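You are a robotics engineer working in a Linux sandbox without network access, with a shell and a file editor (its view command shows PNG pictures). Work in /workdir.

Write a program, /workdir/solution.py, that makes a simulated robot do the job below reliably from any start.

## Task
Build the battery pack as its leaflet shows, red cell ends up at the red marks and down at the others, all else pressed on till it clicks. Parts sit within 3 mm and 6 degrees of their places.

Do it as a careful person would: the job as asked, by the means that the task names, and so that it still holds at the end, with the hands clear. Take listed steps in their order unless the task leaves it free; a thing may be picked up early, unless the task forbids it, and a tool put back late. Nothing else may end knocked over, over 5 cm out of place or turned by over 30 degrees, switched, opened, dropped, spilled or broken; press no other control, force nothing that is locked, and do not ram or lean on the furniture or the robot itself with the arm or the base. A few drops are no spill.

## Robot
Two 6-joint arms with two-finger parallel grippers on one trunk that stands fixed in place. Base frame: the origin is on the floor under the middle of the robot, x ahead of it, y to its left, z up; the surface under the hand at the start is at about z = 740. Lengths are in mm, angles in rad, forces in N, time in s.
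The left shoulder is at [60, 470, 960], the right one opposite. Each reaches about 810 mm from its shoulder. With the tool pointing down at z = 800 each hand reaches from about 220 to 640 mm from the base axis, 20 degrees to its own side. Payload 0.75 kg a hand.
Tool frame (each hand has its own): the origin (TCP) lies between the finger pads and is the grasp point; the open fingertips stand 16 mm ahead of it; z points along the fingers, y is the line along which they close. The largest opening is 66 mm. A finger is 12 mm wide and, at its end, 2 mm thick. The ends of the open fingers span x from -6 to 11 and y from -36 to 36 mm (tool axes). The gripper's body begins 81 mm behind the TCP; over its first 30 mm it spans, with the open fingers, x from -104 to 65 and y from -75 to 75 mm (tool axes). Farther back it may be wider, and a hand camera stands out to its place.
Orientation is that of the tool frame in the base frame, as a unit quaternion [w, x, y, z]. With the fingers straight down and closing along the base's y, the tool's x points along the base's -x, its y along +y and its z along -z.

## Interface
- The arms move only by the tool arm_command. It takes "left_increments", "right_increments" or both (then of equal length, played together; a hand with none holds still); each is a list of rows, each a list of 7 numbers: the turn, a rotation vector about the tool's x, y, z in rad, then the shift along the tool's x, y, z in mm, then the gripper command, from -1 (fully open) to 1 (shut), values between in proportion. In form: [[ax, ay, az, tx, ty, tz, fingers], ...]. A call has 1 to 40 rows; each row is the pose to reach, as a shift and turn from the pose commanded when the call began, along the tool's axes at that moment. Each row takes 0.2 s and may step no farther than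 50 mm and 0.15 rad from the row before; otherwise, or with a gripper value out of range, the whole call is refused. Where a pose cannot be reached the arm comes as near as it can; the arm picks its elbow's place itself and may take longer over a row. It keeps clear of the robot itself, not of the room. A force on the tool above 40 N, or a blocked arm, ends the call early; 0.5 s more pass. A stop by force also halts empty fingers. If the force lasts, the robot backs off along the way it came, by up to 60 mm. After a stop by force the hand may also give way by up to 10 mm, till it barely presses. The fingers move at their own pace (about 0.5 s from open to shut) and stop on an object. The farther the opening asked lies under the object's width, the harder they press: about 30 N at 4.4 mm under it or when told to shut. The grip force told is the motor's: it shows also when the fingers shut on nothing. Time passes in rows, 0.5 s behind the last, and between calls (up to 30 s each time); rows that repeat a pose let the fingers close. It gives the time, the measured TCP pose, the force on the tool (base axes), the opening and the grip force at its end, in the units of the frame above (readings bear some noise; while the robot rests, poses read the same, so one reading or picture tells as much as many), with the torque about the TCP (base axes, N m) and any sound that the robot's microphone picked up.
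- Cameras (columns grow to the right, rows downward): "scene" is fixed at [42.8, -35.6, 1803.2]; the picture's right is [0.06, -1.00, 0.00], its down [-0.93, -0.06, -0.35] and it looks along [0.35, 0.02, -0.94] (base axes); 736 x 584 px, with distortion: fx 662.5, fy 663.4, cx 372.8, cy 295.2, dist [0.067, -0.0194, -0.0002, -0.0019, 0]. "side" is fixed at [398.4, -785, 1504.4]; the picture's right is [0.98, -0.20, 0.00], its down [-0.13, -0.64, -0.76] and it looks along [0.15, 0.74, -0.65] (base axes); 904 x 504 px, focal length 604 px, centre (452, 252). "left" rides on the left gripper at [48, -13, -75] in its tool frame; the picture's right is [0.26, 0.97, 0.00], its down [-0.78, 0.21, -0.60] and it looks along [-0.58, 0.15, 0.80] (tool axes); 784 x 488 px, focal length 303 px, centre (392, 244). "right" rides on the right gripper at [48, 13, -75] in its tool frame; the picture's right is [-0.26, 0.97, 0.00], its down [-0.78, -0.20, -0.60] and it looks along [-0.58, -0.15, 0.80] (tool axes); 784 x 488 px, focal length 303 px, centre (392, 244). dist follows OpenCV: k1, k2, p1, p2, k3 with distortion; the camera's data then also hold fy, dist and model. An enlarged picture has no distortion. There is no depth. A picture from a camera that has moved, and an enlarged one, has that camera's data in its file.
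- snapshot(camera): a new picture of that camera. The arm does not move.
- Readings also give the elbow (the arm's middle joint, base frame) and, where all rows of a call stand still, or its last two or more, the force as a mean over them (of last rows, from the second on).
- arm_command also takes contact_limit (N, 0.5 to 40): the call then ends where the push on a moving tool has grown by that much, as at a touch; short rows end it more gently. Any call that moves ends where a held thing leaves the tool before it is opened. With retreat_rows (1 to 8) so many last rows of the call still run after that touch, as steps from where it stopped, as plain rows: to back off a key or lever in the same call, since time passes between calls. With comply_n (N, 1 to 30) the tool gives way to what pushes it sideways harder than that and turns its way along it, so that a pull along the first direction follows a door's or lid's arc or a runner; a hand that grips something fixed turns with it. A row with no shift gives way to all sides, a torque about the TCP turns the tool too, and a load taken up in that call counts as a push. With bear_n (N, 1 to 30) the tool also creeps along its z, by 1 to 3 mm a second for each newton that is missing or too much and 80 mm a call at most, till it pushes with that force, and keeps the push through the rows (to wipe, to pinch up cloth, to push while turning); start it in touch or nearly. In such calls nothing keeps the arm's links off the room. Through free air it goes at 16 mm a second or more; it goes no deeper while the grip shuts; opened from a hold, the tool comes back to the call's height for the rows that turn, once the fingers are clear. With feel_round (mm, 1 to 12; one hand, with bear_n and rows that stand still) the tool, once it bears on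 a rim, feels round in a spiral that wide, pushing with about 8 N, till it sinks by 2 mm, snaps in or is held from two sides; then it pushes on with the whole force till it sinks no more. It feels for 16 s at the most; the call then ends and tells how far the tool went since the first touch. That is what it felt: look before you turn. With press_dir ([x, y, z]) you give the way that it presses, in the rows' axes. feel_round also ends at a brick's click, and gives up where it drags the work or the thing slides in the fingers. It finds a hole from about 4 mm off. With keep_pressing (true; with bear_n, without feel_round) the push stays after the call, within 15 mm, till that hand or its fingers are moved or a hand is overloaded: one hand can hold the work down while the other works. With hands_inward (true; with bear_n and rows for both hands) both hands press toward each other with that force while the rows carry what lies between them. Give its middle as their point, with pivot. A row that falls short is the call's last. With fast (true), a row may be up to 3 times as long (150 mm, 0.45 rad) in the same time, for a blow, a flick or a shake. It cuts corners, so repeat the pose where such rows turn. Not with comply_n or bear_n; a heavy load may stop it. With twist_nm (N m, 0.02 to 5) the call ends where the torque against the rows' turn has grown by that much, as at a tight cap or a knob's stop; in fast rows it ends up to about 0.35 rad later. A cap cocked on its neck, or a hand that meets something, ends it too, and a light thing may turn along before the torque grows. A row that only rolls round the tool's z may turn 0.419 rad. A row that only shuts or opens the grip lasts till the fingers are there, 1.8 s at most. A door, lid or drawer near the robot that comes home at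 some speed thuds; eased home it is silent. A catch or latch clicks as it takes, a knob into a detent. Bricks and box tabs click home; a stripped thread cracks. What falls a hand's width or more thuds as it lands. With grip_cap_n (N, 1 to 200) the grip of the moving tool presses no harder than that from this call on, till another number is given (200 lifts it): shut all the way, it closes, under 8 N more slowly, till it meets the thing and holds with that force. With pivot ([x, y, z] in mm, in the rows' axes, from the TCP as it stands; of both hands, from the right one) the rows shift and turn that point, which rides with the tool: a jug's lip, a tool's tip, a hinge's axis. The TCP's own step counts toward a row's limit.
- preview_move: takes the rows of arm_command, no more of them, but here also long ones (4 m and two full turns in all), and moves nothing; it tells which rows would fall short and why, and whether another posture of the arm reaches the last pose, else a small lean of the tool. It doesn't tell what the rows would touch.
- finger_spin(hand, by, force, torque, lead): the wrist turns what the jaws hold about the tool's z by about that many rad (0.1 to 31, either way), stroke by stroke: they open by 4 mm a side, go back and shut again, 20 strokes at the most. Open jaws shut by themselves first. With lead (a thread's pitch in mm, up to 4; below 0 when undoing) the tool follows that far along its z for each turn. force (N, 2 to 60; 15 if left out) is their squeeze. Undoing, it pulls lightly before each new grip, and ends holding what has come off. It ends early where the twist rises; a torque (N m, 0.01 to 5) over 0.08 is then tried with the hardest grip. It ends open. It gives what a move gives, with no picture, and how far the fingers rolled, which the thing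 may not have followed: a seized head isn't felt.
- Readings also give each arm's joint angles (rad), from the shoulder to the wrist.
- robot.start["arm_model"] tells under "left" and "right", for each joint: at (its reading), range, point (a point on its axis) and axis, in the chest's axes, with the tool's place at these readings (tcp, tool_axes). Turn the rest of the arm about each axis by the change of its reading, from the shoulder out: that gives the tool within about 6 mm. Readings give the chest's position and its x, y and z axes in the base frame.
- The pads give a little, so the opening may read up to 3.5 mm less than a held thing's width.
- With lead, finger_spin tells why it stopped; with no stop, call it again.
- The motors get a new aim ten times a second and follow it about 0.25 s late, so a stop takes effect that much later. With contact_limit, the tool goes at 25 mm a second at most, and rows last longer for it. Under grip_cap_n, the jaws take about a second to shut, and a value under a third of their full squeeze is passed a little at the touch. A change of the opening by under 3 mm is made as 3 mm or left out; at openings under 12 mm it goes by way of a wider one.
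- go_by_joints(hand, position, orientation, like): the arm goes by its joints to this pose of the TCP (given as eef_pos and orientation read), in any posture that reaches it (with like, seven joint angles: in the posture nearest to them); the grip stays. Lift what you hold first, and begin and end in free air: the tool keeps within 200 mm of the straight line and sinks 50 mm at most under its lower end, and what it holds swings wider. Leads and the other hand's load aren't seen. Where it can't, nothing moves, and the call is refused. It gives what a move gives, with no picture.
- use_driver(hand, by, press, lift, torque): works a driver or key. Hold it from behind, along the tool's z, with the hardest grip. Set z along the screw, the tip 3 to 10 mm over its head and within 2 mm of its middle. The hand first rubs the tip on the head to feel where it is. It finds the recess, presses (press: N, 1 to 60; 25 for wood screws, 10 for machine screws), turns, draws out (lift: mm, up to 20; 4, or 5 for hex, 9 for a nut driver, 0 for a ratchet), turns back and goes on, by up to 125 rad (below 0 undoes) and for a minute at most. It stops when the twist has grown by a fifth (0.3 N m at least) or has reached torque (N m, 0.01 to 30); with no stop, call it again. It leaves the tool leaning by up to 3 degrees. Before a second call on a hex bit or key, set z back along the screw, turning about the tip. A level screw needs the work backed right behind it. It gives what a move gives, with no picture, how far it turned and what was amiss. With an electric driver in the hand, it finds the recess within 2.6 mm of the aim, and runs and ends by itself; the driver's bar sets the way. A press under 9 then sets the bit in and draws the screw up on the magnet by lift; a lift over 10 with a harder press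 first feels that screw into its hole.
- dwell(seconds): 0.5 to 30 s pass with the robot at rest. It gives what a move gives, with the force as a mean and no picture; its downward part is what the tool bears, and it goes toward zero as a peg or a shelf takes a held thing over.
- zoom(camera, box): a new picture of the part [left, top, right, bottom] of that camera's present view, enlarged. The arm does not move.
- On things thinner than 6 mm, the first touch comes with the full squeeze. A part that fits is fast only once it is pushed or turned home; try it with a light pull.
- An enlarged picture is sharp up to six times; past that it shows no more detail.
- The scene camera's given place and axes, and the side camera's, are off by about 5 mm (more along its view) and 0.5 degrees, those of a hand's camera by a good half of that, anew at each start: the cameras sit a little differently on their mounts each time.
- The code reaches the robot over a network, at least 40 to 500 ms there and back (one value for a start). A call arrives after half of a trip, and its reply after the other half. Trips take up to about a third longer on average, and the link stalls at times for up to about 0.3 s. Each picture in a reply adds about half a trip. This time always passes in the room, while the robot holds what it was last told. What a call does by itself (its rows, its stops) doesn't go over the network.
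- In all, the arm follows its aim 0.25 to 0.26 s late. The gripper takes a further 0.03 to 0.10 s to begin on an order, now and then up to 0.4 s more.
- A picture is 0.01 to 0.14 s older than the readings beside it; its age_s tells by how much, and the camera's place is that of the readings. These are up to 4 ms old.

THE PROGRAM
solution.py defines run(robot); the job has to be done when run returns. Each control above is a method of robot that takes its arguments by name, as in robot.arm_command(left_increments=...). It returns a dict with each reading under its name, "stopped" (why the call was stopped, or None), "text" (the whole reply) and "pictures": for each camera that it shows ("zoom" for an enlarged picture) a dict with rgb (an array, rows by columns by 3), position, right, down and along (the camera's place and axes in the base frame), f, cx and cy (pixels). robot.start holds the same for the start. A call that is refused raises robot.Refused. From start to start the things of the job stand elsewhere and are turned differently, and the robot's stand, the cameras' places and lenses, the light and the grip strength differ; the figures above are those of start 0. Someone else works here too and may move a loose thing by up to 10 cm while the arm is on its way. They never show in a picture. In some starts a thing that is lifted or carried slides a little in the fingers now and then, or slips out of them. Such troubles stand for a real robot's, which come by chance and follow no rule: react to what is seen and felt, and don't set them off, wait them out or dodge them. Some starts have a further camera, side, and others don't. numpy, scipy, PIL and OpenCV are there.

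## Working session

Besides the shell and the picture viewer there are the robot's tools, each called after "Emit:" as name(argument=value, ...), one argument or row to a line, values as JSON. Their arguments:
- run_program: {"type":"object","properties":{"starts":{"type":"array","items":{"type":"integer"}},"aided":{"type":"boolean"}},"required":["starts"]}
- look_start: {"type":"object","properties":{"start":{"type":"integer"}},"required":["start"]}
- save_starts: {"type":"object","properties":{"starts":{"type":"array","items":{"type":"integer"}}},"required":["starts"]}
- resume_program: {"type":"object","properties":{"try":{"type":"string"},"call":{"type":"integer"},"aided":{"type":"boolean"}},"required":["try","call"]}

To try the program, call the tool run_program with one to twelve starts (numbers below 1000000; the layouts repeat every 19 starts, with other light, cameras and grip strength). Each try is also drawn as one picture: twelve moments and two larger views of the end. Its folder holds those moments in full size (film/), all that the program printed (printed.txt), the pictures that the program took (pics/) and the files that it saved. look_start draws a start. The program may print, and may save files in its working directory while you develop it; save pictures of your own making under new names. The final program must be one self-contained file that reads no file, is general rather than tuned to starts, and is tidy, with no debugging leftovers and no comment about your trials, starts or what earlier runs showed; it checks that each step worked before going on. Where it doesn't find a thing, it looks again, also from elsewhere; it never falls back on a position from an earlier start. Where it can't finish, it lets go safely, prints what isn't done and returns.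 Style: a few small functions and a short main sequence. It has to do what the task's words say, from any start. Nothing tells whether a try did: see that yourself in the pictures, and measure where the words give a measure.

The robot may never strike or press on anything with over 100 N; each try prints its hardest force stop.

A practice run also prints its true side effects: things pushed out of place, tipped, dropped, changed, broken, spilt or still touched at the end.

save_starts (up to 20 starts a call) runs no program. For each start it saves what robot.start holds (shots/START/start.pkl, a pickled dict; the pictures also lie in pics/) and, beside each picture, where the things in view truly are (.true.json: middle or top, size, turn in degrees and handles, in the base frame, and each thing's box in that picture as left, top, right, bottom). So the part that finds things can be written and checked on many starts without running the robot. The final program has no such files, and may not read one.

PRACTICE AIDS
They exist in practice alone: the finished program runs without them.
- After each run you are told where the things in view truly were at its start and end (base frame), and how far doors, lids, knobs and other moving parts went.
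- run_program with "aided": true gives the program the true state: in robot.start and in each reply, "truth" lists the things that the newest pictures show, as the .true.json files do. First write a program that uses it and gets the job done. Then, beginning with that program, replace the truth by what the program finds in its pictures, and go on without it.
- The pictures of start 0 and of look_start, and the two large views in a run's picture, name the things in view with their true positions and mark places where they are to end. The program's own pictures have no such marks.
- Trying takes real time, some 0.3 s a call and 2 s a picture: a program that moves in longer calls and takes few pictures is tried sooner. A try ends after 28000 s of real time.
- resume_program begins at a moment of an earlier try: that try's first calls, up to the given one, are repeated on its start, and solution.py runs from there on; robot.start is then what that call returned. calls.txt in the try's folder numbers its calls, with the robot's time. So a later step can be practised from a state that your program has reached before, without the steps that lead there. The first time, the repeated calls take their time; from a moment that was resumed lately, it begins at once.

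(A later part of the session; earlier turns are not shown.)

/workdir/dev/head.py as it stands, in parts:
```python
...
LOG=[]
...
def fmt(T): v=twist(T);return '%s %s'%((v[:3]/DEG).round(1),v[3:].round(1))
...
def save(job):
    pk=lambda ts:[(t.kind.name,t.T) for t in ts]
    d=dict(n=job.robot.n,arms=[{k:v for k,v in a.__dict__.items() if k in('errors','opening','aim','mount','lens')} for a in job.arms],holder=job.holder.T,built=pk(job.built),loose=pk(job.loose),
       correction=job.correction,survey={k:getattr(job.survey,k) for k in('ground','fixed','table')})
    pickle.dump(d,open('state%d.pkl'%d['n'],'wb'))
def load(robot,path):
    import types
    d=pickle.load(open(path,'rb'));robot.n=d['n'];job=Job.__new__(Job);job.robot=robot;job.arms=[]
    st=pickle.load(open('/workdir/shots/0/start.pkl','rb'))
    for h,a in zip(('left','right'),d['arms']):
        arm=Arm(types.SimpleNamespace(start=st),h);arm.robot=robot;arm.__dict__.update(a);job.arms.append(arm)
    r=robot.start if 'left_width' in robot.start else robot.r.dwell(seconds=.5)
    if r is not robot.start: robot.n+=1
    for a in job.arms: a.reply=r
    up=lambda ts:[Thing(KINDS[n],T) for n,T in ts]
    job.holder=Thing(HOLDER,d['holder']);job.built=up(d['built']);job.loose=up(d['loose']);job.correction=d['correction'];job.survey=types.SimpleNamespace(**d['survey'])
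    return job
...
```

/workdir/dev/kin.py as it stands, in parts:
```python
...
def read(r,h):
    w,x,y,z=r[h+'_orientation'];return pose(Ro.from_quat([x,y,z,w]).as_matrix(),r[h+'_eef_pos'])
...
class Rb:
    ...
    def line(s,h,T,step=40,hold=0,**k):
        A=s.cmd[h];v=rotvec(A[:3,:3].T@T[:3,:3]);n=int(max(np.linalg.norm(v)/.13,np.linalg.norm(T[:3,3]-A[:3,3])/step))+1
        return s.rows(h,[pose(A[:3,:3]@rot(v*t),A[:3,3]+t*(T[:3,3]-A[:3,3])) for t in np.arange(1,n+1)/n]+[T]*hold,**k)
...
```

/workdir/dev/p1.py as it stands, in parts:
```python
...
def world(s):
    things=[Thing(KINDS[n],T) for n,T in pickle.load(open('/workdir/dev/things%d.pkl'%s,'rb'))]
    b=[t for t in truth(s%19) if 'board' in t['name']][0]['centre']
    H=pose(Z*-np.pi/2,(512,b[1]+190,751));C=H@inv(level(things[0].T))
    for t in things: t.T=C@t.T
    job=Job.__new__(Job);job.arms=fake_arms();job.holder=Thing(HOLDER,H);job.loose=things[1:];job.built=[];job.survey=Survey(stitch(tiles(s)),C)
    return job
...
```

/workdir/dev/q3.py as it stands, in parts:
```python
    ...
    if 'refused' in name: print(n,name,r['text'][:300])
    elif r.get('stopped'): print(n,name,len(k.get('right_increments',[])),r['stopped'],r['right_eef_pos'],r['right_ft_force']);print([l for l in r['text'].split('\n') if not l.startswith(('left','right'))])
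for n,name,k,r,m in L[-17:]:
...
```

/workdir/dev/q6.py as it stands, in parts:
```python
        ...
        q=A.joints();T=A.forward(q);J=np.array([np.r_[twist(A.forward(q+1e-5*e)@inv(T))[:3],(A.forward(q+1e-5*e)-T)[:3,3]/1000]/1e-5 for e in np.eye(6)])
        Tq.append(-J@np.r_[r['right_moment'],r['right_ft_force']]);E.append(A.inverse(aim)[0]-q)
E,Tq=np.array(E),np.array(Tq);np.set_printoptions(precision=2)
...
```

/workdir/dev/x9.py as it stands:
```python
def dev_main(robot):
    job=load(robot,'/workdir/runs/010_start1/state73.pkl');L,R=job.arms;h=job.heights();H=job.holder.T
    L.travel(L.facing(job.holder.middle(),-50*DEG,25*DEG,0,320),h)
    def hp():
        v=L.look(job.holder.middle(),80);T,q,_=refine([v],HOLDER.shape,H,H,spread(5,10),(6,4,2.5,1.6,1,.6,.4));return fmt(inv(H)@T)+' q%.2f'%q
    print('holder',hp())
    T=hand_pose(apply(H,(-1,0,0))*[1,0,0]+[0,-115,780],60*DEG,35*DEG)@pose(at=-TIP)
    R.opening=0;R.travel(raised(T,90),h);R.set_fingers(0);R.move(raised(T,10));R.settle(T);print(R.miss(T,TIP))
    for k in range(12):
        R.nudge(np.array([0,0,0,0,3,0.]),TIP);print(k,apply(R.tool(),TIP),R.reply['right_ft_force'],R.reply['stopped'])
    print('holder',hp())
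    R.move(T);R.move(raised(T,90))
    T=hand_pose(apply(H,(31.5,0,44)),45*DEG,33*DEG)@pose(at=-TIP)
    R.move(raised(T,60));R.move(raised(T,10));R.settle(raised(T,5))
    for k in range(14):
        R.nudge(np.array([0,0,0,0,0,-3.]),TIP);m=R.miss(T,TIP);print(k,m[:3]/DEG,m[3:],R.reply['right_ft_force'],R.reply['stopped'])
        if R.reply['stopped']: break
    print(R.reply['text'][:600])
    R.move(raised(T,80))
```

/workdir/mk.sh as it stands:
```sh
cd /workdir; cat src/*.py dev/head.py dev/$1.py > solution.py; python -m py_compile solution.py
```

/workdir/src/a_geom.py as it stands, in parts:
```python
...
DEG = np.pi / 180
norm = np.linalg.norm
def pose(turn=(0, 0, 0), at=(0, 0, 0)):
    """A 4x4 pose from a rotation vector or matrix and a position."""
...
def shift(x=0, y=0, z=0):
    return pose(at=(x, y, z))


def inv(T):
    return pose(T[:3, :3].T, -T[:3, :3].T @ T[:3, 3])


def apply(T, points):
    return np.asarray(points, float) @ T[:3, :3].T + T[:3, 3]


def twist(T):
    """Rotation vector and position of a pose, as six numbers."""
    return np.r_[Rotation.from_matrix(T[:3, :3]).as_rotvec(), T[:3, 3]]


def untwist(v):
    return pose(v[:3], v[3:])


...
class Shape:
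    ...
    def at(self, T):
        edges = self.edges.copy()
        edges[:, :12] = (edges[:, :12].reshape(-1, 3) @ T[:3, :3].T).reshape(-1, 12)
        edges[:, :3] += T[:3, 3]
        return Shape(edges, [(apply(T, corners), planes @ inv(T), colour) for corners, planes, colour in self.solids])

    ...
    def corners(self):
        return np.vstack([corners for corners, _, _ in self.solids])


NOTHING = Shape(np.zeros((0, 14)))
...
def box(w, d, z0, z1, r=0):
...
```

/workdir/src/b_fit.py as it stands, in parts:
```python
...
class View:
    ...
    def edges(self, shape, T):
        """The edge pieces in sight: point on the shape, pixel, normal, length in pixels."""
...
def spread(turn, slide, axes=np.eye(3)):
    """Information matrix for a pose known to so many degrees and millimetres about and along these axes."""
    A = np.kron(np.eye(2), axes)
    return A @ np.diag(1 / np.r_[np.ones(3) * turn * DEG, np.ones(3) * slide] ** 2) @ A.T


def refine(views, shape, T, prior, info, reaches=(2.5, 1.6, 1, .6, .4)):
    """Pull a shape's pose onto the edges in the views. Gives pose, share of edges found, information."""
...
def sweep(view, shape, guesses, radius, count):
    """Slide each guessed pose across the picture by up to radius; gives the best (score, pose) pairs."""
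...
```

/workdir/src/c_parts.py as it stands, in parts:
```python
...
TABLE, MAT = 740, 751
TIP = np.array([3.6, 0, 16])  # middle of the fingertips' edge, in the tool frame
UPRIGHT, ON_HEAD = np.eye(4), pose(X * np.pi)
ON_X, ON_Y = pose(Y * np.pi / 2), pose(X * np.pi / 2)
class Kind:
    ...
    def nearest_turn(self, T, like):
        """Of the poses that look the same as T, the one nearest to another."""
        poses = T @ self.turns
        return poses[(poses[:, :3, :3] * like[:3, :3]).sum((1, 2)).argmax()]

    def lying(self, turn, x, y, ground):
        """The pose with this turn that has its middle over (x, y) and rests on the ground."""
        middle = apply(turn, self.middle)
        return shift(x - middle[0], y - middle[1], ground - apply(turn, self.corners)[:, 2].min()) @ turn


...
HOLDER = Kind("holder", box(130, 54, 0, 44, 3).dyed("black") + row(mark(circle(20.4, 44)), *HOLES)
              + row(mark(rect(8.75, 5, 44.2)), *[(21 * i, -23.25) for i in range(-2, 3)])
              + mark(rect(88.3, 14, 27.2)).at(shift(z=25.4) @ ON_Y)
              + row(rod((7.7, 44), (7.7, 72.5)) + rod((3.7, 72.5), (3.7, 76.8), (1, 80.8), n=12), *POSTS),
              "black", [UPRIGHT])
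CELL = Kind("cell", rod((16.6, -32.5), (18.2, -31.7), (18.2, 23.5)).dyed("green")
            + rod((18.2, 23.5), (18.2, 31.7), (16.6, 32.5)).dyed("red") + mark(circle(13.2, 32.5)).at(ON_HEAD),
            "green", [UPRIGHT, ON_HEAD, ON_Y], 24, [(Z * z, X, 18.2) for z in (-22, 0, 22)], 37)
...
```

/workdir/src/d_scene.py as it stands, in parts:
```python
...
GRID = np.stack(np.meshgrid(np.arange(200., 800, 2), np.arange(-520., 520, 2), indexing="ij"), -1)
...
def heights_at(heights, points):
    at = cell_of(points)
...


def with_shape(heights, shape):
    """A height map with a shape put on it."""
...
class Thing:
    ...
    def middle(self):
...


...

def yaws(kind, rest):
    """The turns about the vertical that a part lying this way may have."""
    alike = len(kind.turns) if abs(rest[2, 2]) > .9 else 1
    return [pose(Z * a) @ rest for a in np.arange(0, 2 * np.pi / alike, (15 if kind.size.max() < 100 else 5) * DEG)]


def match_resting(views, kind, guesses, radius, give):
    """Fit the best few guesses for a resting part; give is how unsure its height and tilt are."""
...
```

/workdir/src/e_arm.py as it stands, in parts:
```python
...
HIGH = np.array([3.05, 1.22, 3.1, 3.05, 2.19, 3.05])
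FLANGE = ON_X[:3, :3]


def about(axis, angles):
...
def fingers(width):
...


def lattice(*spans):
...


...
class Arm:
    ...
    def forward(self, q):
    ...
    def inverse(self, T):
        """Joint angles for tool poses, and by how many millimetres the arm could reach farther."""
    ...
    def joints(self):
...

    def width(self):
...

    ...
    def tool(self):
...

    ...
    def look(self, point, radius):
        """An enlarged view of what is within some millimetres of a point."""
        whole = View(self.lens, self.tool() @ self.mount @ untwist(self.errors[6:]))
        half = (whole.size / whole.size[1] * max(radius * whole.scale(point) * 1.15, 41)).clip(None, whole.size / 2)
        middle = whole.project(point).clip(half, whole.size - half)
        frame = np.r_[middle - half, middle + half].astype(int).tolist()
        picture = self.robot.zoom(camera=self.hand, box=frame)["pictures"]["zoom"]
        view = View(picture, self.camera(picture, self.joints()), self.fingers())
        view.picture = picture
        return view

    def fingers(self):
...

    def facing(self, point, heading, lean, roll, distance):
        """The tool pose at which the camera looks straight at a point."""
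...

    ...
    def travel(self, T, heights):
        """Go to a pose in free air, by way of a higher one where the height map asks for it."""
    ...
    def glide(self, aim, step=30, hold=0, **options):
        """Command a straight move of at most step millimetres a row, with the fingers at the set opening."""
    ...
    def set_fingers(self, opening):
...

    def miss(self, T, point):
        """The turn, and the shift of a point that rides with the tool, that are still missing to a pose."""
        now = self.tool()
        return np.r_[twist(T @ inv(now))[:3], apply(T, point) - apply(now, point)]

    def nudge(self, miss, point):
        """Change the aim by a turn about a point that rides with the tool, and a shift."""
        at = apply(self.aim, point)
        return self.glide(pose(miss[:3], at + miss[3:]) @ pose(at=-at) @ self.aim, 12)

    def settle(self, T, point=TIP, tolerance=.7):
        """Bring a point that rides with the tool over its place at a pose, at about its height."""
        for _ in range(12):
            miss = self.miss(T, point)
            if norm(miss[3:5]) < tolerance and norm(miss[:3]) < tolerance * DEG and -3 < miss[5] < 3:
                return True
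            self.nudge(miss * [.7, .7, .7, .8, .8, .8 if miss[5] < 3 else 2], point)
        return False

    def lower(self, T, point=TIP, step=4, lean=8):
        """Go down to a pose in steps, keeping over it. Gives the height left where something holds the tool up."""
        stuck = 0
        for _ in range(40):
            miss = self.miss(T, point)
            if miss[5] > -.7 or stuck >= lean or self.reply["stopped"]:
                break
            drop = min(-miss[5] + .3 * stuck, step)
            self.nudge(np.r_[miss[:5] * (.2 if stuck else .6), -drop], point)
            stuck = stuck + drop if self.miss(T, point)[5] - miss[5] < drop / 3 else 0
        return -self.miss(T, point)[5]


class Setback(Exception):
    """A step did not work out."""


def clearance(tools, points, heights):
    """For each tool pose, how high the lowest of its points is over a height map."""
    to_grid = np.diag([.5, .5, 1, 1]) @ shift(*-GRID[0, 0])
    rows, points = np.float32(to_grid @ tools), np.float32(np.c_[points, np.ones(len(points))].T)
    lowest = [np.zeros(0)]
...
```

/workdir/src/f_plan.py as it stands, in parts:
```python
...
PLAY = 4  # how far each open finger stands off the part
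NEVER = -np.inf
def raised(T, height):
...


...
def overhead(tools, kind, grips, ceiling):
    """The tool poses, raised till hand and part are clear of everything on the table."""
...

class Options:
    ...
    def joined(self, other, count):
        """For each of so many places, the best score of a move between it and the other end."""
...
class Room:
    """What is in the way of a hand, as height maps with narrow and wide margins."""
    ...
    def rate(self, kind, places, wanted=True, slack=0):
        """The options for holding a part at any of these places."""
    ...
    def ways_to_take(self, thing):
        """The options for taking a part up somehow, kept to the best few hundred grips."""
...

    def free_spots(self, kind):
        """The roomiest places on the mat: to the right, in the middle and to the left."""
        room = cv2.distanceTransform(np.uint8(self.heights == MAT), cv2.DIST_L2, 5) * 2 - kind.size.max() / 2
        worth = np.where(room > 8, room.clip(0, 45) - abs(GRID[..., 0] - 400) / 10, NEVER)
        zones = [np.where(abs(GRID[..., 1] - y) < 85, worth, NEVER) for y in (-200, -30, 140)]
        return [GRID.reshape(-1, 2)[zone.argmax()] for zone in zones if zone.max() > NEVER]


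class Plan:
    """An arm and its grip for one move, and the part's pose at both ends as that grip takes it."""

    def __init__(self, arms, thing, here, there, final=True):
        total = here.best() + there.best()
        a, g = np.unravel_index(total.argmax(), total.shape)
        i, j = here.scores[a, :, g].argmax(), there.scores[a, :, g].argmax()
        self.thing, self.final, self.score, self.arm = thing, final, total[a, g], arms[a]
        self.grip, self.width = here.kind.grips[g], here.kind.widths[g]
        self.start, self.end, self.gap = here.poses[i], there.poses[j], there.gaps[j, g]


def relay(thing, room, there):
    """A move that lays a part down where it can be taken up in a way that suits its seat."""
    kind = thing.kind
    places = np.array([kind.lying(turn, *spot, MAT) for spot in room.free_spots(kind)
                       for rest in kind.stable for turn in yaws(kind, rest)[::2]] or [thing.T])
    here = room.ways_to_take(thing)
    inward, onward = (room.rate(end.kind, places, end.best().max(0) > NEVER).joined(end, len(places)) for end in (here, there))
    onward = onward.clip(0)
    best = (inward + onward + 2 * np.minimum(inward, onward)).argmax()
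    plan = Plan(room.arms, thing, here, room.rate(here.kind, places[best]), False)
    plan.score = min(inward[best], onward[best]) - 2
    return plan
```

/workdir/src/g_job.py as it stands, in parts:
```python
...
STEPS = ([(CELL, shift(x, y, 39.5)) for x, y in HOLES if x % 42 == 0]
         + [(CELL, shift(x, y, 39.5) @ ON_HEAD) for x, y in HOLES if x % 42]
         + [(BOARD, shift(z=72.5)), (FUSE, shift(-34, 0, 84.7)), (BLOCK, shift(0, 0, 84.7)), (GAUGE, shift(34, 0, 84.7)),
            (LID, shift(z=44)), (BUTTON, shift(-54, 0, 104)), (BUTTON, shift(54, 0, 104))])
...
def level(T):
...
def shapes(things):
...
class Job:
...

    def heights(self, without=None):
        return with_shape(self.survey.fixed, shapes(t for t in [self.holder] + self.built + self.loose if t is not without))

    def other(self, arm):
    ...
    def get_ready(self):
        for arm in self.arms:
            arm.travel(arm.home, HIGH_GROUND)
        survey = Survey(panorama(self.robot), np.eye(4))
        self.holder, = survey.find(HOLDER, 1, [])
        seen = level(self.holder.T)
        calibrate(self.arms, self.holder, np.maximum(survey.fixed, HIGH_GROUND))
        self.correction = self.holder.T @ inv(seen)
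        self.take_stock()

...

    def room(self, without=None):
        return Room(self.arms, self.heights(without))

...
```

```bash
cd /workdir
python - <<'E'
s=open('src/c_parts.py').read()
s=s.replace('''              "black", [UPRIGHT])''','''              "black", [UPRIGHT], 1, [(Z * 34, Y, 54)])''')
open('src/c_parts.py','w').write(s)

s=open('src/e_arm.py').read()
s=s.replace("FLANGE = ON_X[:3, :3]\n","FLANGE = ON_X[:3, :3]\nSTIFFNESS = np.array([43, 265, 227, 10, 37, 10])  # of the joints, N m per rad\n")
a=s.index("    def miss(self");b=s.index("class Setback")
s=s[:a]+'''    def miss(self, T, point):
        return between(self.tool(), T, point)

    def steer(self, miss, point, fine=True, push=0):
        """Change the aim by a turn and a shift of a point that rides with the tool, and by a downward force.

        Fine steering leaves the joints with much friction alone and lets the tool turn a little instead.
        """
        poses = self.forward(self.joints() + self.errors[:6] + 1e-4 * np.eye(7)[:, :6])
        levers = np.array([between(poses[6], T, point) for T in poses[:6]]) / 1e-4
        weights, costs = (np.array([9, 9, 9, 1, 1, .4]), np.diag([100, 15, 100, 2, 2, 2])) if fine else (
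            np.array([200, 200, 200, 1, 1, 1]), np.diag([2, 10, 10, 2, 2, 2]))
        step = np.linalg.lstsq(np.vstack([(levers * weights).T, costs]), np.r_[miss * weights, np.zeros(6)], rcond=None)[0]
        return self.glide(self.forward(self.inverse(self.aim)[0] + step - push * levers[:, 5] / 1000 / STIFFNESS), 6)

    def settle(self, T, point=TIP, tolerance=.5):
        """Bring a point that rides with the tool over its place at a pose, at about its height."""
        for turn in range(14):
            miss = self.miss(T, point)
            rough = turn < 8 and (norm(miss[:3]) > .8 * DEG or norm(miss[3:5]) > 2.5 or abs(miss[5]) > 3)
            if not rough and norm(miss[3:5]) < tolerance:
                break
            self.steer(miss * [.8, .8, .8, .9, .9, (2 if miss[5] > 3 else .8) * rough], point, not rough)

    def lower(self, T, point=TIP, step=3, patience=7):
        """Go down to a pose in steps, keeping over it. Gives the height left where something holds the tool up."""
        stuck = 0
        for _ in range(45):
            miss = self.miss(T, point)
            if miss[5] > -.6 or stuck >= patience or self.reply["stopped"]:
                break
            drop = min(-miss[5] + .3 * stuck, step)
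            self.steer(np.r_[miss[:5] * (.3 if stuck else .8), -drop], point, norm(miss[:3]) < 1.5 * DEG)
            stuck = stuck + drop if self.miss(T, point)[5] - miss[5] < drop / 3 else 0
        return -self.miss(T, point)[5]

    def press(self, point, most):
        """Push straight down, harder and harder, till something clicks."""
        aim, heard = self.aim, False
        for _ in range(int(most / 4)):
            heard = "click" in self.steer(np.zeros(6), point, push=4)["text"]
            if heard or self.reply["stopped"]:
                break
        if not self.reply["stopped"]:
            self.glide(aim, 10)
        return heard

    def rise(self, height):
        """Go straight up: the shoulder's friction is taken up first, so that the tool does not stray."""
        start = self.joints() - np.eye(6)[1] * .03 + [0, 0, -.006, 0, 0, 0]
        self.glide(self.forward(start), 12)
        self.glide(raised(self.aim, height), 12)


def between(now, T, point):
    """The turn, and the shift of a point that rides along, from one pose to another."""
    return np.r_[twist(T @ inv(now))[:3], apply(T, point) - apply(now, point)]


'''+s[b:]
s=s.replace('''        view.picture = picture
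''','''        view.picture, view.tool = picture, view.T @ inv(self.mount @ untwist(self.errors[6:]))
''')
open('src/e_arm.py','w').write(s)

s=open('src/f_plan.py').read()
a=s.index("    def free_spots");b=s.index("class Plan")
s=s[:a]+'''    def free_places(self, kind, barred):
        """For each way that a part may lie, the roomiest places on the mat: to the right, in the middle and to the left."""
        distance = 2 * cv2.distanceTransform(np.uint8((self.heights == MAT) & ~barred), cv2.DIST_L2, 5)
        spots, places = GRID[::6, ::6][distance[::6, ::6] > 10], []
        low, high = kind.corners.min(0), kind.corners.max(0)
        for turn in (turn for rest in kind.stable for turn in yaws(kind, rest, 30)):
            poses = np.array([kind.lying(turn, 0, 0, MAT)] * len(spots))
            poses[:, :2, 3] += spots
            room = clearance(np.diag([1, 1, 0, 1]) @ poses, lattice(*zip(low, high)), -distance)
            for y in (-200, -30, 140):
                fit = (room > 10) & (abs(spots[:, 1] - y) < 90)
                if fit.any():
                    places.append(poses[fit][(room.clip(0, 45) - abs(spots[:, 0] - 410) / 8)[fit].argmax()])
        return places


'''+s[b:]
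a=s.index("def relay")
s=s[:a]+'''def relay(thing, room, barred, there=None):
    """A move that lays a part down on a free place, where it can be taken up in a way that suits the options there."""
    here, places = room.ways_to_take(thing), np.array(room.free_places(thing.kind, barred) or [thing.T])
    inward, onward = (room.rate(end.kind, places, end.best().max(0) > NEVER).joined(end, len(places))
                      for end in (here, there or here))
    onward = onward.clip(0)
    best = (inward + onward + 2 * np.minimum(inward, onward)).argmax()
    plan = Plan(room.arms, thing, here, room.rate(here.kind, places[best]), False)
    plan.score = min(inward[best], onward[best]) - 2
    return plan
'''
open('src/f_plan.py','w').write(s)

s=open('src/d_scene.py').read()
s=s.replace('''def yaws(kind, rest):
    """The turns about the vertical that a part lying this way may have."""''','''def yaws(kind, rest, step=0):
    """The turns about the vertical that a part lying this way may have, so many degrees apart."""''').replace("(15 if kind.size.max() < 100 else 5) * DEG","(step or (15 if kind.size.max() < 100 else 5)) * DEG")
open('src/d_scene.py','w').write(s)

s=open('src/g_job.py').read()
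s=s.replace('''    def heights(self, without=None):
        return with_shape(self.survey.fixed, shapes(t for t in [self.holder] + self.built + self.loose if t is not without))
''','''    def things(self, *without):
        return [thing for thing in [self.holder] + self.built + self.loose if thing not in without]

    def heights(self, *without):
        return with_shape(self.survey.fixed, shapes(self.things(*without)))
''')
s=s[:s.index("    def room(self")]+'''    def room(self, *without):
        return Room(self.arms, self.heights(*without))

    def barred(self, *things):
        """Where nothing is to be laid down: round the holder's own place, behind it, and near these things."""
        along, across, _ = np.moveaxis(apply(inv(self.site), np.dstack([GRID, GRID[..., 0] * 0])), -1, 0)
        barred = (abs(along) < 105) & (across > -50)
        for thing in things:
            barred |= norm(GRID - thing.middle()[:2], axis=2) < 150
        return barred

    def plan(self, things, goal):
        """The best move that brings one of these parts to the goal, or nearer to it."""
        kind = things[0].kind
        there = self.room(*things[:kind is HOLDER]).rate(kind, goal, slack=kind.lead * .55)
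        plans = [Plan(self.arms, thing, self.room(thing).rate(kind, thing.T, there.best().max(0) > NEVER), there)
                 for thing in things]
        for thing in things:
            if max(plan.score for plan in plans) < 3:
                plans.append(relay(thing, self.room(thing), self.barred(), there))
        return max(plans, key=lambda plan: plan.score)

    def blockers(self, thing):
        """The things that have to go before a part can be taken."""
        def ease(*without):
            return self.room(thing, *without).ways_to_take(thing).scores.max()
        near = [other for other in [self.holder] * (not self.built) + self.loose
                if other is not thing and norm(other.middle() - thing.middle()) < 220]
        enough = min(ease(*near) - .4, 1.2)
        for other in list(near):
            if ease(*(t for t in near if t is not other)) >= enough:
                near.remove(other)
        return near

    def cut_off(self):
        """The parts that the grown pack would bar the way to."""
        later = Room(self.arms, with_shape(self.survey.fixed, box(130, 54, 0, 108).at(self.site)))
        bare = Room(self.arms, self.survey.fixed)
        return [thing for thing in self.loose if norm(thing.middle() - self.holder.middle()) < 200
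                and later.ways_to_take(thing).scores.max() < min(1.2, bare.ways_to_take(thing).scores.max() - .4)]
'''
s=s.replace("        self.correction = self.holder.T @ inv(seen)\n","        self.correction, self.site = self.holder.T @ inv(seen), self.holder.T\n")
open('src/g_job.py','w').write(s)
E
cat > dev/p7.py <<'E'
from p1 import *
for s in map(int,sys.argv[1:]):
    job=world(s);job.site=job.holder.T;line='%d:'%(s%19);t0=time.time()
    def do(p):
        global line
        line+=' %s%s%.1f'%(p.thing.kind.name[:2],p.arm.hand[0].upper(),p.score)+('' if p.final else '(%d,%d)'%tuple(p.end[:2,3]));p.thing.T=p.end
    cut=job.cut_off()
    while cut:
        t=min(cut,key=lambda t:len(job.blockers(t)));line+=' [%s(%d,%d):'%(t.kind.name[:2],*t.middle()[:2])
        for b in job.blockers(t)[::-1]:
            if b not in cut: do(relay(b,job.room(b),job.barred(*cut)))
        goal=next(job.site@seat for kind,seat in STEPS if kind is t.kind)
        do(relay(t,job.room(t),job.barred(*[c for c in cut if c is not t]),Room(job.arms,job.survey.fixed).rate(t.kind,goal)));cut.remove(t);line+=']'
    if norm(job.holder.T-job.site)>1: do(job.plan([job.holder],job.site))
    for kind,seat in STEPS:
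      for k in range(3):
        goal=job.holder.T@seat
        p=job.plan([t for t in job.loose if t.kind is kind and (kind is not CELL or t.T[2,2]*seat[2,2]>-.5)],goal);t=p.thing
        if p.score<3 or not p.final: do(p)
        if p.final or p.score==NEVER: break
      job.loose.remove(t);job.built.append(Thing(kind,goal))
    print(line,'(%.0fs)'%(time.time()-t0))
E
cd dev; export OMP_NUM_THREADS=1 OPENBLAS_NUM_THREADS=1; time (timeout 550 python -u p7.py $(seq 19 28) > o1 2>&1 & timeout 550 python -u p7.py $(seq 29 37) > o2 2>&1; wait); cat o1 o2
```

```text
0: [fu(607,-8): hoR4.8(380,-112) fuR1.9(393,53)] hoR6.8 ceL1.1(368,200) gaL0.5(397,58) (5s)
1: [bu(571,31): ceL5.1(356,56) hoR4.7(344,-256) buL3.2(355,-63)] hoR6.7 (6s)
2: [bu(586,-18): hoR4.8(560,-280) buR3.2(403,-111)] hoR6.8 buR3.9(404,-124) (4s)
3: boR4.0(428,-160) fuL3.7(358,56) gaL2.1(361,58) buL3.9(380,56) (3s)
4: [fu(613,24): ceL5.1(356,212) hoR4.8(380,-112) fuL-0.7(354,53)] hoR6.8 gaL4.6(373,58) (6s)
5: gaL3.6(373,82) buR3.9(403,-171) (3s)
6: [fu(616,40): ceL5.1(356,56) hoR4.8(380,-112) fuL1.2(358,129)] hoR6.8 ceL3.2(380,188) ceL2.3(392,-112) (8s)
7: ceL3.9(356,32) fuL3.8(356,34) gaL4.5(409,-16) buR3.9(404,-171) (4s)
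8: fuR2.9(418,-269) buR3.9(404,-75) (3s)
9: ceL3.0(368,56) gaL3.2(362,-124) buR3.9(404,-124) (4s)
10: [ga(581,-28): hoL3.2(356,164) gaR3.6(548,-285)] hoL5.1 fuL3.7(358,128) buR3.0(404,-124) (4s)
11: [fu(573,-20): hoR4.7(380,-88) fuR3.2(346,-208)] [ga(610,-11): gaR2.4(350,56)] hoR6.7 gaL4.6(373,58) (6s)
12: buR3.9(355,79) (3s)
13: (3s)
14: [fu(610,16): ceL5.1(404,-52) hoR4.8(380,8) fuL1.8(365,210)] hoR6.8 (5s)
15: gaL-2.0(350,104) gaL2.2(361,104) buR3.2(404,-124) (4s)
16: liR5.0(524,-256) (3s)
17: [ga(574,29): hoR4.8(356,56) gaR2.2(344,-165)] hoR6.8 buR3.9(368,56) (5s)
18: gaL4.2(368,61) (3s)
real	0m54.770s
user	1m35.881s
sys	0m1.982s
```

```bash
cd /workdir && cat >> src/g_job.py <<'E'

    # ---- looking

    def locate(self, thing, view):
        """Find a resting part in a hand camera's view."""
        kind, middle = thing.kind, thing.middle()
        view.screen += shapes(self.things(thing))
        fits = [(quality + .04, T) for T, quality in match_resting([view], kind, [thing.T], 12, 3)]
        for rest in kind.rests * (len(kind.turns) == 2):
            guesses = [kind.lying(turn, *middle[:2], heights_at(self.survey.ground, middle)) for turn in yaws(kind, rest)]
            fits += [(quality, T) for T, quality in match_resting([view], kind, guesses, 15, 3)]
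        quality, T = max(fits, key=lambda fit: fit[0])
        if quality < .45:
            raise Setback(f"the {kind.name} is not where it was")
        thing.T = kind.nearest_turn(T, thing.T)
        return quality

    def pack(self):
        """The holder with all that is clicked onto it, in the holder's frame."""
        return shapes([self.holder] + [t for t in self.built if t.kind is not CELL]).at(inv(self.holder.T))

    def move_pack(self, T):
        move = T @ inv(self.holder.T)
        for thing in [self.holder] + self.built:
            thing.T = move @ thing.T

    def view_pack(self, arm, thing):
        """Both hands' views of a part at the pack, each lined up with the pack, whose place they correct."""
        radius = thing.kind.size.max() / 2 + 45
        views = [a.look(thing.middle() - Z * 15, radius) for a in (arm, self.other(arm))]
        hands, pack = arm.fingers() + self.other(arm).fingers() + shapes(self.loose_but(thing)), self.pack()
        for view in views:
            view.screen = hands + thing.shape() + shapes(t for t in self.built if t.kind is CELL)
        flat = spread(np.array([.3, .3, 3]), np.array([4, 4, .5]))
        guesses = [self.holder.T] + [G for _, G in sweep(views[1], pack, [self.holder.T @ pose(Z * a * DEG) for a in (-4, -2, 0, 2, 4)], 12, 2)]
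        T, quality, _ = max((refine(views, pack, G, level(G), flat) for G in guesses), key=lambda fit: fit[1])
        if quality < .4:
            raise Setback("the holder is not where it was")
        self.move_pack(level(T))
        for view in views:
            correction = self.holder.T @ inv(refine([view], pack, T, T, spread(.3, .6), (1, .6, .4))[0])
            view.T, view.screen = correction @ view.T, hands + shapes([self.holder] + self.built)
        return views

    def loose_but(self, thing):
        return [other for other in self.loose if other is not thing]

    def find_grip(self, views, thing, grip):
        """How a part sits in the hand that took the first view."""
        tool, shape = views[0].tool, thing.kind.shape
        T, held = tool @ inv(grip), spread(np.array([3, 10, 3]), np.array([4, 1.5, 4]), tool[:3, :3])
        tip = apply(tool, TIP)
        slid = [pose(tool[:3, 1] * a * DEG, tip) @ pose(at=-tip) @ T for a in range(-30, 31, 6)]
        guesses = [T] + [G for _, G in sweep(views[0], shape, slid, 12, 3)]
        thing.T, quality, _ = max((refine(views, shape, G, T, held) for G in guesses), key=lambda fit: fit[1])
        self.quality = quality
        return inv(thing.T) @ tool

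    # ---- handling

    def take(self, choose):
        """Go to a part, look at it from near by and lift it. Gives the plan that it was taken by."""
        plan = choose()
        for _ in range(4):
            if plan.score == NEVER:
                raise Setback(f"the {plan.thing.kind.name} is out of reach")
            arm, thing, heights = plan.arm, plan.thing, self.heights()
            before, ceiling = thing.T, self.room().ceiling
            self.other(arm).travel(self.other(arm).home, heights)
            arm.travel(overhead(plan.start @ plan.grip @ shift(z=-50), thing.kind, plan.grip, ceiling - 30), heights)
            view = arm.look(thing.middle(), norm(thing.kind.size) / 2 + 25)
            self.locate(thing, view)
            change = between(before, thing.T, thing.kind.middle)
            if norm(change[:3]) < 6 * DEG and norm(change[3:]) < 3:
                break
            plan = choose()
        else:
            raise Setback(f"the {thing.kind.name} is not seen clearly")
        grip = inv(before) @ plan.start @ plan.grip
        arm.opening = min(plan.width + 2 * PLAY, 66)
        arm.move(overhead(thing.T @ grip, thing.kind, plan.grip, ceiling - 30))
        arm.move(raised(thing.T @ grip, 40), 15)
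        arm.settle(raised(thing.T @ grip, 30), tolerance=1.5)
        near = arm.look(thing.middle(), norm(thing.kind.size) / 2 + 12)
        near.screen += shapes(self.things(thing))
        thing.T, self.quality, _ = refine([view, near], thing.kind.shape, thing.T, thing.T, spread(3, 3))
        arm.settle(raised(thing.T @ grip, 30), tolerance=1)
        arm.lower(raised(thing.T @ grip, 6), step=8)
        arm.lower(thing.T @ grip)
        arm.set_fingers(0)
        plan.grip = inv(plan.start) @ before @ inv(thing.T) @ arm.tool()
        arm.load = thing.kind.shape.at(inv(plan.grip))
        arm.rise(overhead(arm.tool(), thing.kind, plan.grip, ceiling)[2, 3] - arm.tool()[2, 3])
        return plan

    def let_go(self, plan):
        arm = plan.arm
        arm.set_fingers(plan.width + 2 * PLAY)
        arm.load = NOTHING
        arm.rise(45)

    def insert(self, plan):
        """Bring a held part into its seat on the pack."""
        arm, thing, kind, grip = plan.arm, plan.thing, plan.thing.kind, plan.grip
        seat, watcher, room = inv(self.holder.T) @ plan.end, self.other(arm), self.room(thing)
        arm.travel(overhead(plan.end @ grip, kind, grip, room.ceiling), room.heights)
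        spot = plan.end[:3, 3]
        watcher.travel(watcher.facing(spot, np.arctan2(*(spot - watcher.shoulder)[1::-1]), 25 * DEG, 0, 320), room.heights)
        for height in (kind.lead + 5, plan.gap):
            thing.T = arm.tool() @ inv(grip)
            grip = self.find_grip(self.view_pack(arm, thing), thing, grip)
            goal = self.holder.T @ seat
            nose = apply(inv(grip) @ inv(goal), [*goal[:2, 3], apply(goal, kind.corners)[:, 2].min()])
            arm.settle(raised(goal @ grip, -arm.miss(goal @ grip, nose)[5]), nose)
            left = arm.lower(raised(goal @ grip, height), nose, 3 if height < 9 else 6) + height
        if kind is not CELL:
            arm.press(nose, 32)
        self.let_go(plan)
        thing.T = goal
        views = self.view_pack(arm, thing)
        goal = self.holder.T @ seat
        thing.T, self.quality, _ = refine(views, kind.shape, goal, goal, spread(3, 3))
        print("off", fmt(inv(goal) @ thing.T), self.quality)
        thing.T = goal
        self.loose.remove(thing)
        self.built.append(thing)
E
cat >> dev/head.py <<'E'
VIEWS=[];JOB=[None];VERB=[1]
def draw(view,items,text='',sc=1):
    im=(255*(view.rgb[:,:,::-1]/255)**.7).astype(np.uint8).copy()
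    for k,(shape,T) in enumerate(items):
        _,uv,n,l=view.edges(shape,T);t=n@[[0,-1],[1,0]]*l[:,None]*.2
        for a,b in zip(uv-t,uv+t): cv2.line(im,tuple((a*16).astype(int)),tuple((b*16).astype(int)),[(255,0,255),(0,255,0),(255,255,0)][k%3],1,cv2.LINE_AA,4)
    cv2.putText(im,text,(5,18),0,.6,(0,0,255),2);return im
def log(*a):
    with open('dev.txt','a') as f: print(LOG[-1][0] if LOG else '',*a,file=f)
def wrap(cls,name,after):
    f=getattr(cls,name)
    def g(*a,**k):
        n0=len(LOG)
        try: r=f(*a,**k)
        except Setback as e: log(name,'SETBACK',e);raise
        after(r,len(LOG)-n0,*a,**k);return r
    setattr(cls,name,g)
def shot(views,items,tag):
    for v in views: cv2.imwrite('o%03d.jpg'%v.m,draw(v,items,'%d %s'%(v.m,tag)))
def _look(r,n,arm,*a): r.m=LOG[-1][4];VIEWS.append(r);del VIEWS[:-4]
wrap(Arm,'look',_look)
wrap(Arm,'settle',lambda r,n,arm,T,point=TIP,**k:log(' settle',n,arm.miss(T,point)[:3]/DEG,arm.miss(T,point)[3:]))
wrap(Arm,'lower',lambda r,n,arm,T,point=TIP,*a,**k:log(' lower',n,arm.miss(T,point)[:3]/DEG,arm.miss(T,point)[3:],arm.reply[arm.hand+'_ft_force']))
wrap(Arm,'press',lambda r,n,arm,*a,**k:log(' press',n,r,[(l[3][arm.hand+'_eef_pos'],l[3][arm.hand+'_ft_force']) for l in LOG[-n:]]))
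wrap(Arm,'set_fingers',lambda r,n,arm,o:log(' fingers',o,arm.width()))
def _locate(r,n,job,thing,view): log('locate',thing.kind.name,'q%.2f'%r,thing.middle());shot([view],[(thing.kind.shape,thing.T)],'locate')
wrap(Job,'locate',_locate)
def _grip(r,n,job,views,thing,grip):
    log('grip q%.2f'%job.quality,'moved',fmt(r@inv(grip)),'holder',job.holder.T[:2,3],'%.1f'%(twist(job.holder.T)[2]/DEG),[v.m for v in views])
    for v in views:
        s=v.screen;a=draw(v,[(thing.kind.shape,thing.T)],'%d grip'%v.m);v.screen=thing.shape()+job.arms[0].fingers()+job.arms[1].fingers()+shapes(t for t in job.built if t.kind is CELL)
        b=draw(v,[(NOTHING,np.eye(4)),(job.pack(),job.holder.T)][1:]*2);v.screen=s;cv2.imwrite('o%03d.jpg'%v.m,np.where(b[...,1:2].astype(int)-b[...,:1]>a[...,1:2].astype(int)-a[...,:1]+20,b,a))
wrap(Job,'find_grip',_grip)
E
sed -i "s/correction=job.correction,/correction=job.correction,site=job.site,/; s/job.correction=d\['correction'\];/job.correction=d['correction'];job.site=d.get('site',d['holder']);/" dev/head.py
cat > dev/x12.py <<'E'
def dev_main(robot):
    job=load(robot,'/workdir/runs/010_start1/state73.pkl')
    for kind,seat in STEPS[:2]:
        plan=job.take(lambda:job.plan([t for t in job.loose if t.kind is kind and t.T[2,2]*seat[2,2]>-.5],job.holder.T@seat))
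        job.insert(plan);save(job)
E
bash mk.sh x12
```

```text
(no output)
```

Emit:
resume_program(
  try="runs/010_start1",
  call=73,
)

```text
start 1: the program crashed; ended at 89 s after 9 calls; force stops 0; side effects: none; picture: runs/015_start1/film.png
truly, at the start (base frame, mm): battery cell middle [556.0, 234.0, 783.0], turned -90.0 degrees; battery cell middle [556.0, 90.0, 783.0], turned -90.0 degrees; battery cell middle [469.0, 125.0, 783.0], turned -57.0 degrees; battery cell middle [496.0, 282.0, 783.0], turned -90.0 degrees; battery cell middle [587.0, 132.0, 783.0], turned -63.0 degrees; battery cell middle [452.0, 174.0, 783.0], turned 129.0 degrees; battery cell middle [556.0, 186.0, 783.0], turned -90.0 degrees; battery cell middle [459.0, 17.0, 783.0], turned 123.0 degrees; battery cell middle [556.0, 282.0, 783.0], turned -90.0 degrees; battery cell middle [433.0, 239.0, 783.0], turned -55.0 degrees; protection board middle [466.0, -220.0, 767.0], turned -90.0 degrees; blade fuse middle [280.0, 21.0, 745.0], turned 42.0 degrees; terminal block middle [381.0, -144.0, 765.0], turned 108.0 degrees; charge gauge middle [391.0, -2.0, 759.0], turned 105.0 degrees; battery lid middle [561.0, -220.0, 781.0], turned -90.0 degrees; release button middle [572.0, 31.0, 758.0], turned 132.0 degrees
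truly, at the end (base frame, mm): battery cell middle [556.0, 234.0, 783.0], turned -90.0 degrees; battery cell middle [556.0, 90.0, 783.0], turned -90.0 degrees; battery cell middle [469.0, 125.0, 783.0], turned -57.0 degrees; battery cell middle [496.0, 282.0, 783.0], turned -90.0 degrees; battery cell middle [587.0, 132.0, 783.0], turned -63.0 degrees; battery cell middle [452.0, 174.0, 783.0], turned 129.0 degrees; battery cell middle [556.0, 186.0, 783.0], turned -90.0 degrees; battery cell middle [459.0, 17.0, 783.0], turned 123.0 degrees; battery cell middle [556.0, 282.0, 783.0], turned -90.0 degrees; battery cell middle [433.0, 239.0, 783.0], turned -55.0 degrees; protection board middle [466.0, -220.0, 767.0], turned -90.0 degrees; blade fuse middle [280.0, 21.0, 745.0], turned 42.0 degrees; terminal block middle [381.0, -144.0, 765.0], turned 108.0 degrees; charge gauge middle [391.0, -2.0, 759.0], turned 105.0 degrees; battery lid middle [561.0, -220.0, 781.0], turned -90.0 degrees; release button middle [572.0, 31.0, 758.0], turned 132.0 degrees
Traceback (most recent call last):
  File "solution.py", line 1237, in run
    try: dev_main(robot)
         ~~~~~~~~^^^^^^^
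  File "solution.py", line 1275, in dev_main
    plan=job.take(lambda:job.plan([t for t in job.loose if t.kind is kind and t.T[2,2]*seat[2,2]>-.5],job.holder.T@seat))
  File "solution.py", line 1152, in take
    raise Setback(f"the {thing.kind.name} is not seen clearly")
<run_path>.Setback: the cell is not seen clearly
```

```bash
cd /workdir; cat runs/015_start1/dev.txt; ls runs/015_start1
```

```text
76 locate cell q0.73 [452.6  17.6 786. ]
78 locate cell q0.71 [456.3  17.  785.5]
80 locate cell q0.72 [453.1  16.4 785.3]
82 locate cell q0.68 [454.8  13.8 786. ]
calls.txt
dev.txt
film
film.png
log.pkl
o003.jpg
o005.jpg
o007.jpg
o009.jpg
pics
printed.txt
solution.py
```

```bash
cd /workdir && wc -l src/*.py dev/*.py
```

```text
   152 src/a_geom.py
   146 src/b_fit.py
    97 src/c_parts.py
   188 src/d_scene.py
   281 src/e_arm.py
   123 src/f_plan.py
   213 src/g_job.py
    21 dev/an6.py
    17 dev/an6b.py
    43 dev/an6c.py
    21 dev/e1.py
    71 dev/head.py
    82 dev/kin.py
    24 dev/lib.py
     7 dev/m.py
     8 dev/mont.py
    75 dev/opt.py
     7 dev/opt2.py
    15 dev/opt3.py
    32 dev/p1.py
    13 dev/p2.py
     4 dev/p3.py
     8 dev/p4.py
    10 dev/p5.py
    12 dev/p6.py
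    22 dev/p7.py
    48 dev/par.py
    11 dev/q1.py
    12 dev/q2.py
     7 dev/q3.py
    15 dev/q4.py
     7 dev/q5.py
    14 dev/q6.py
    25 dev/sv.py
     8 dev/t1.py
    26 dev/t2.py
    21 dev/t3.py
    10 dev/t4.py
     7 dev/t5.py
    13 dev/tr.py
    20 dev/x1.py
    13 dev/x10.py
    13 dev/x11.py
     5 dev/x12.py
    27 dev/x2.py
    40 dev/x3.py
    28 dev/x4.py
    13 dev/x5.py
    24 dev/x6.py
     3 dev/x7.py
     9 dev/x8.py
    19 dev/x9.py
  2130 total
```

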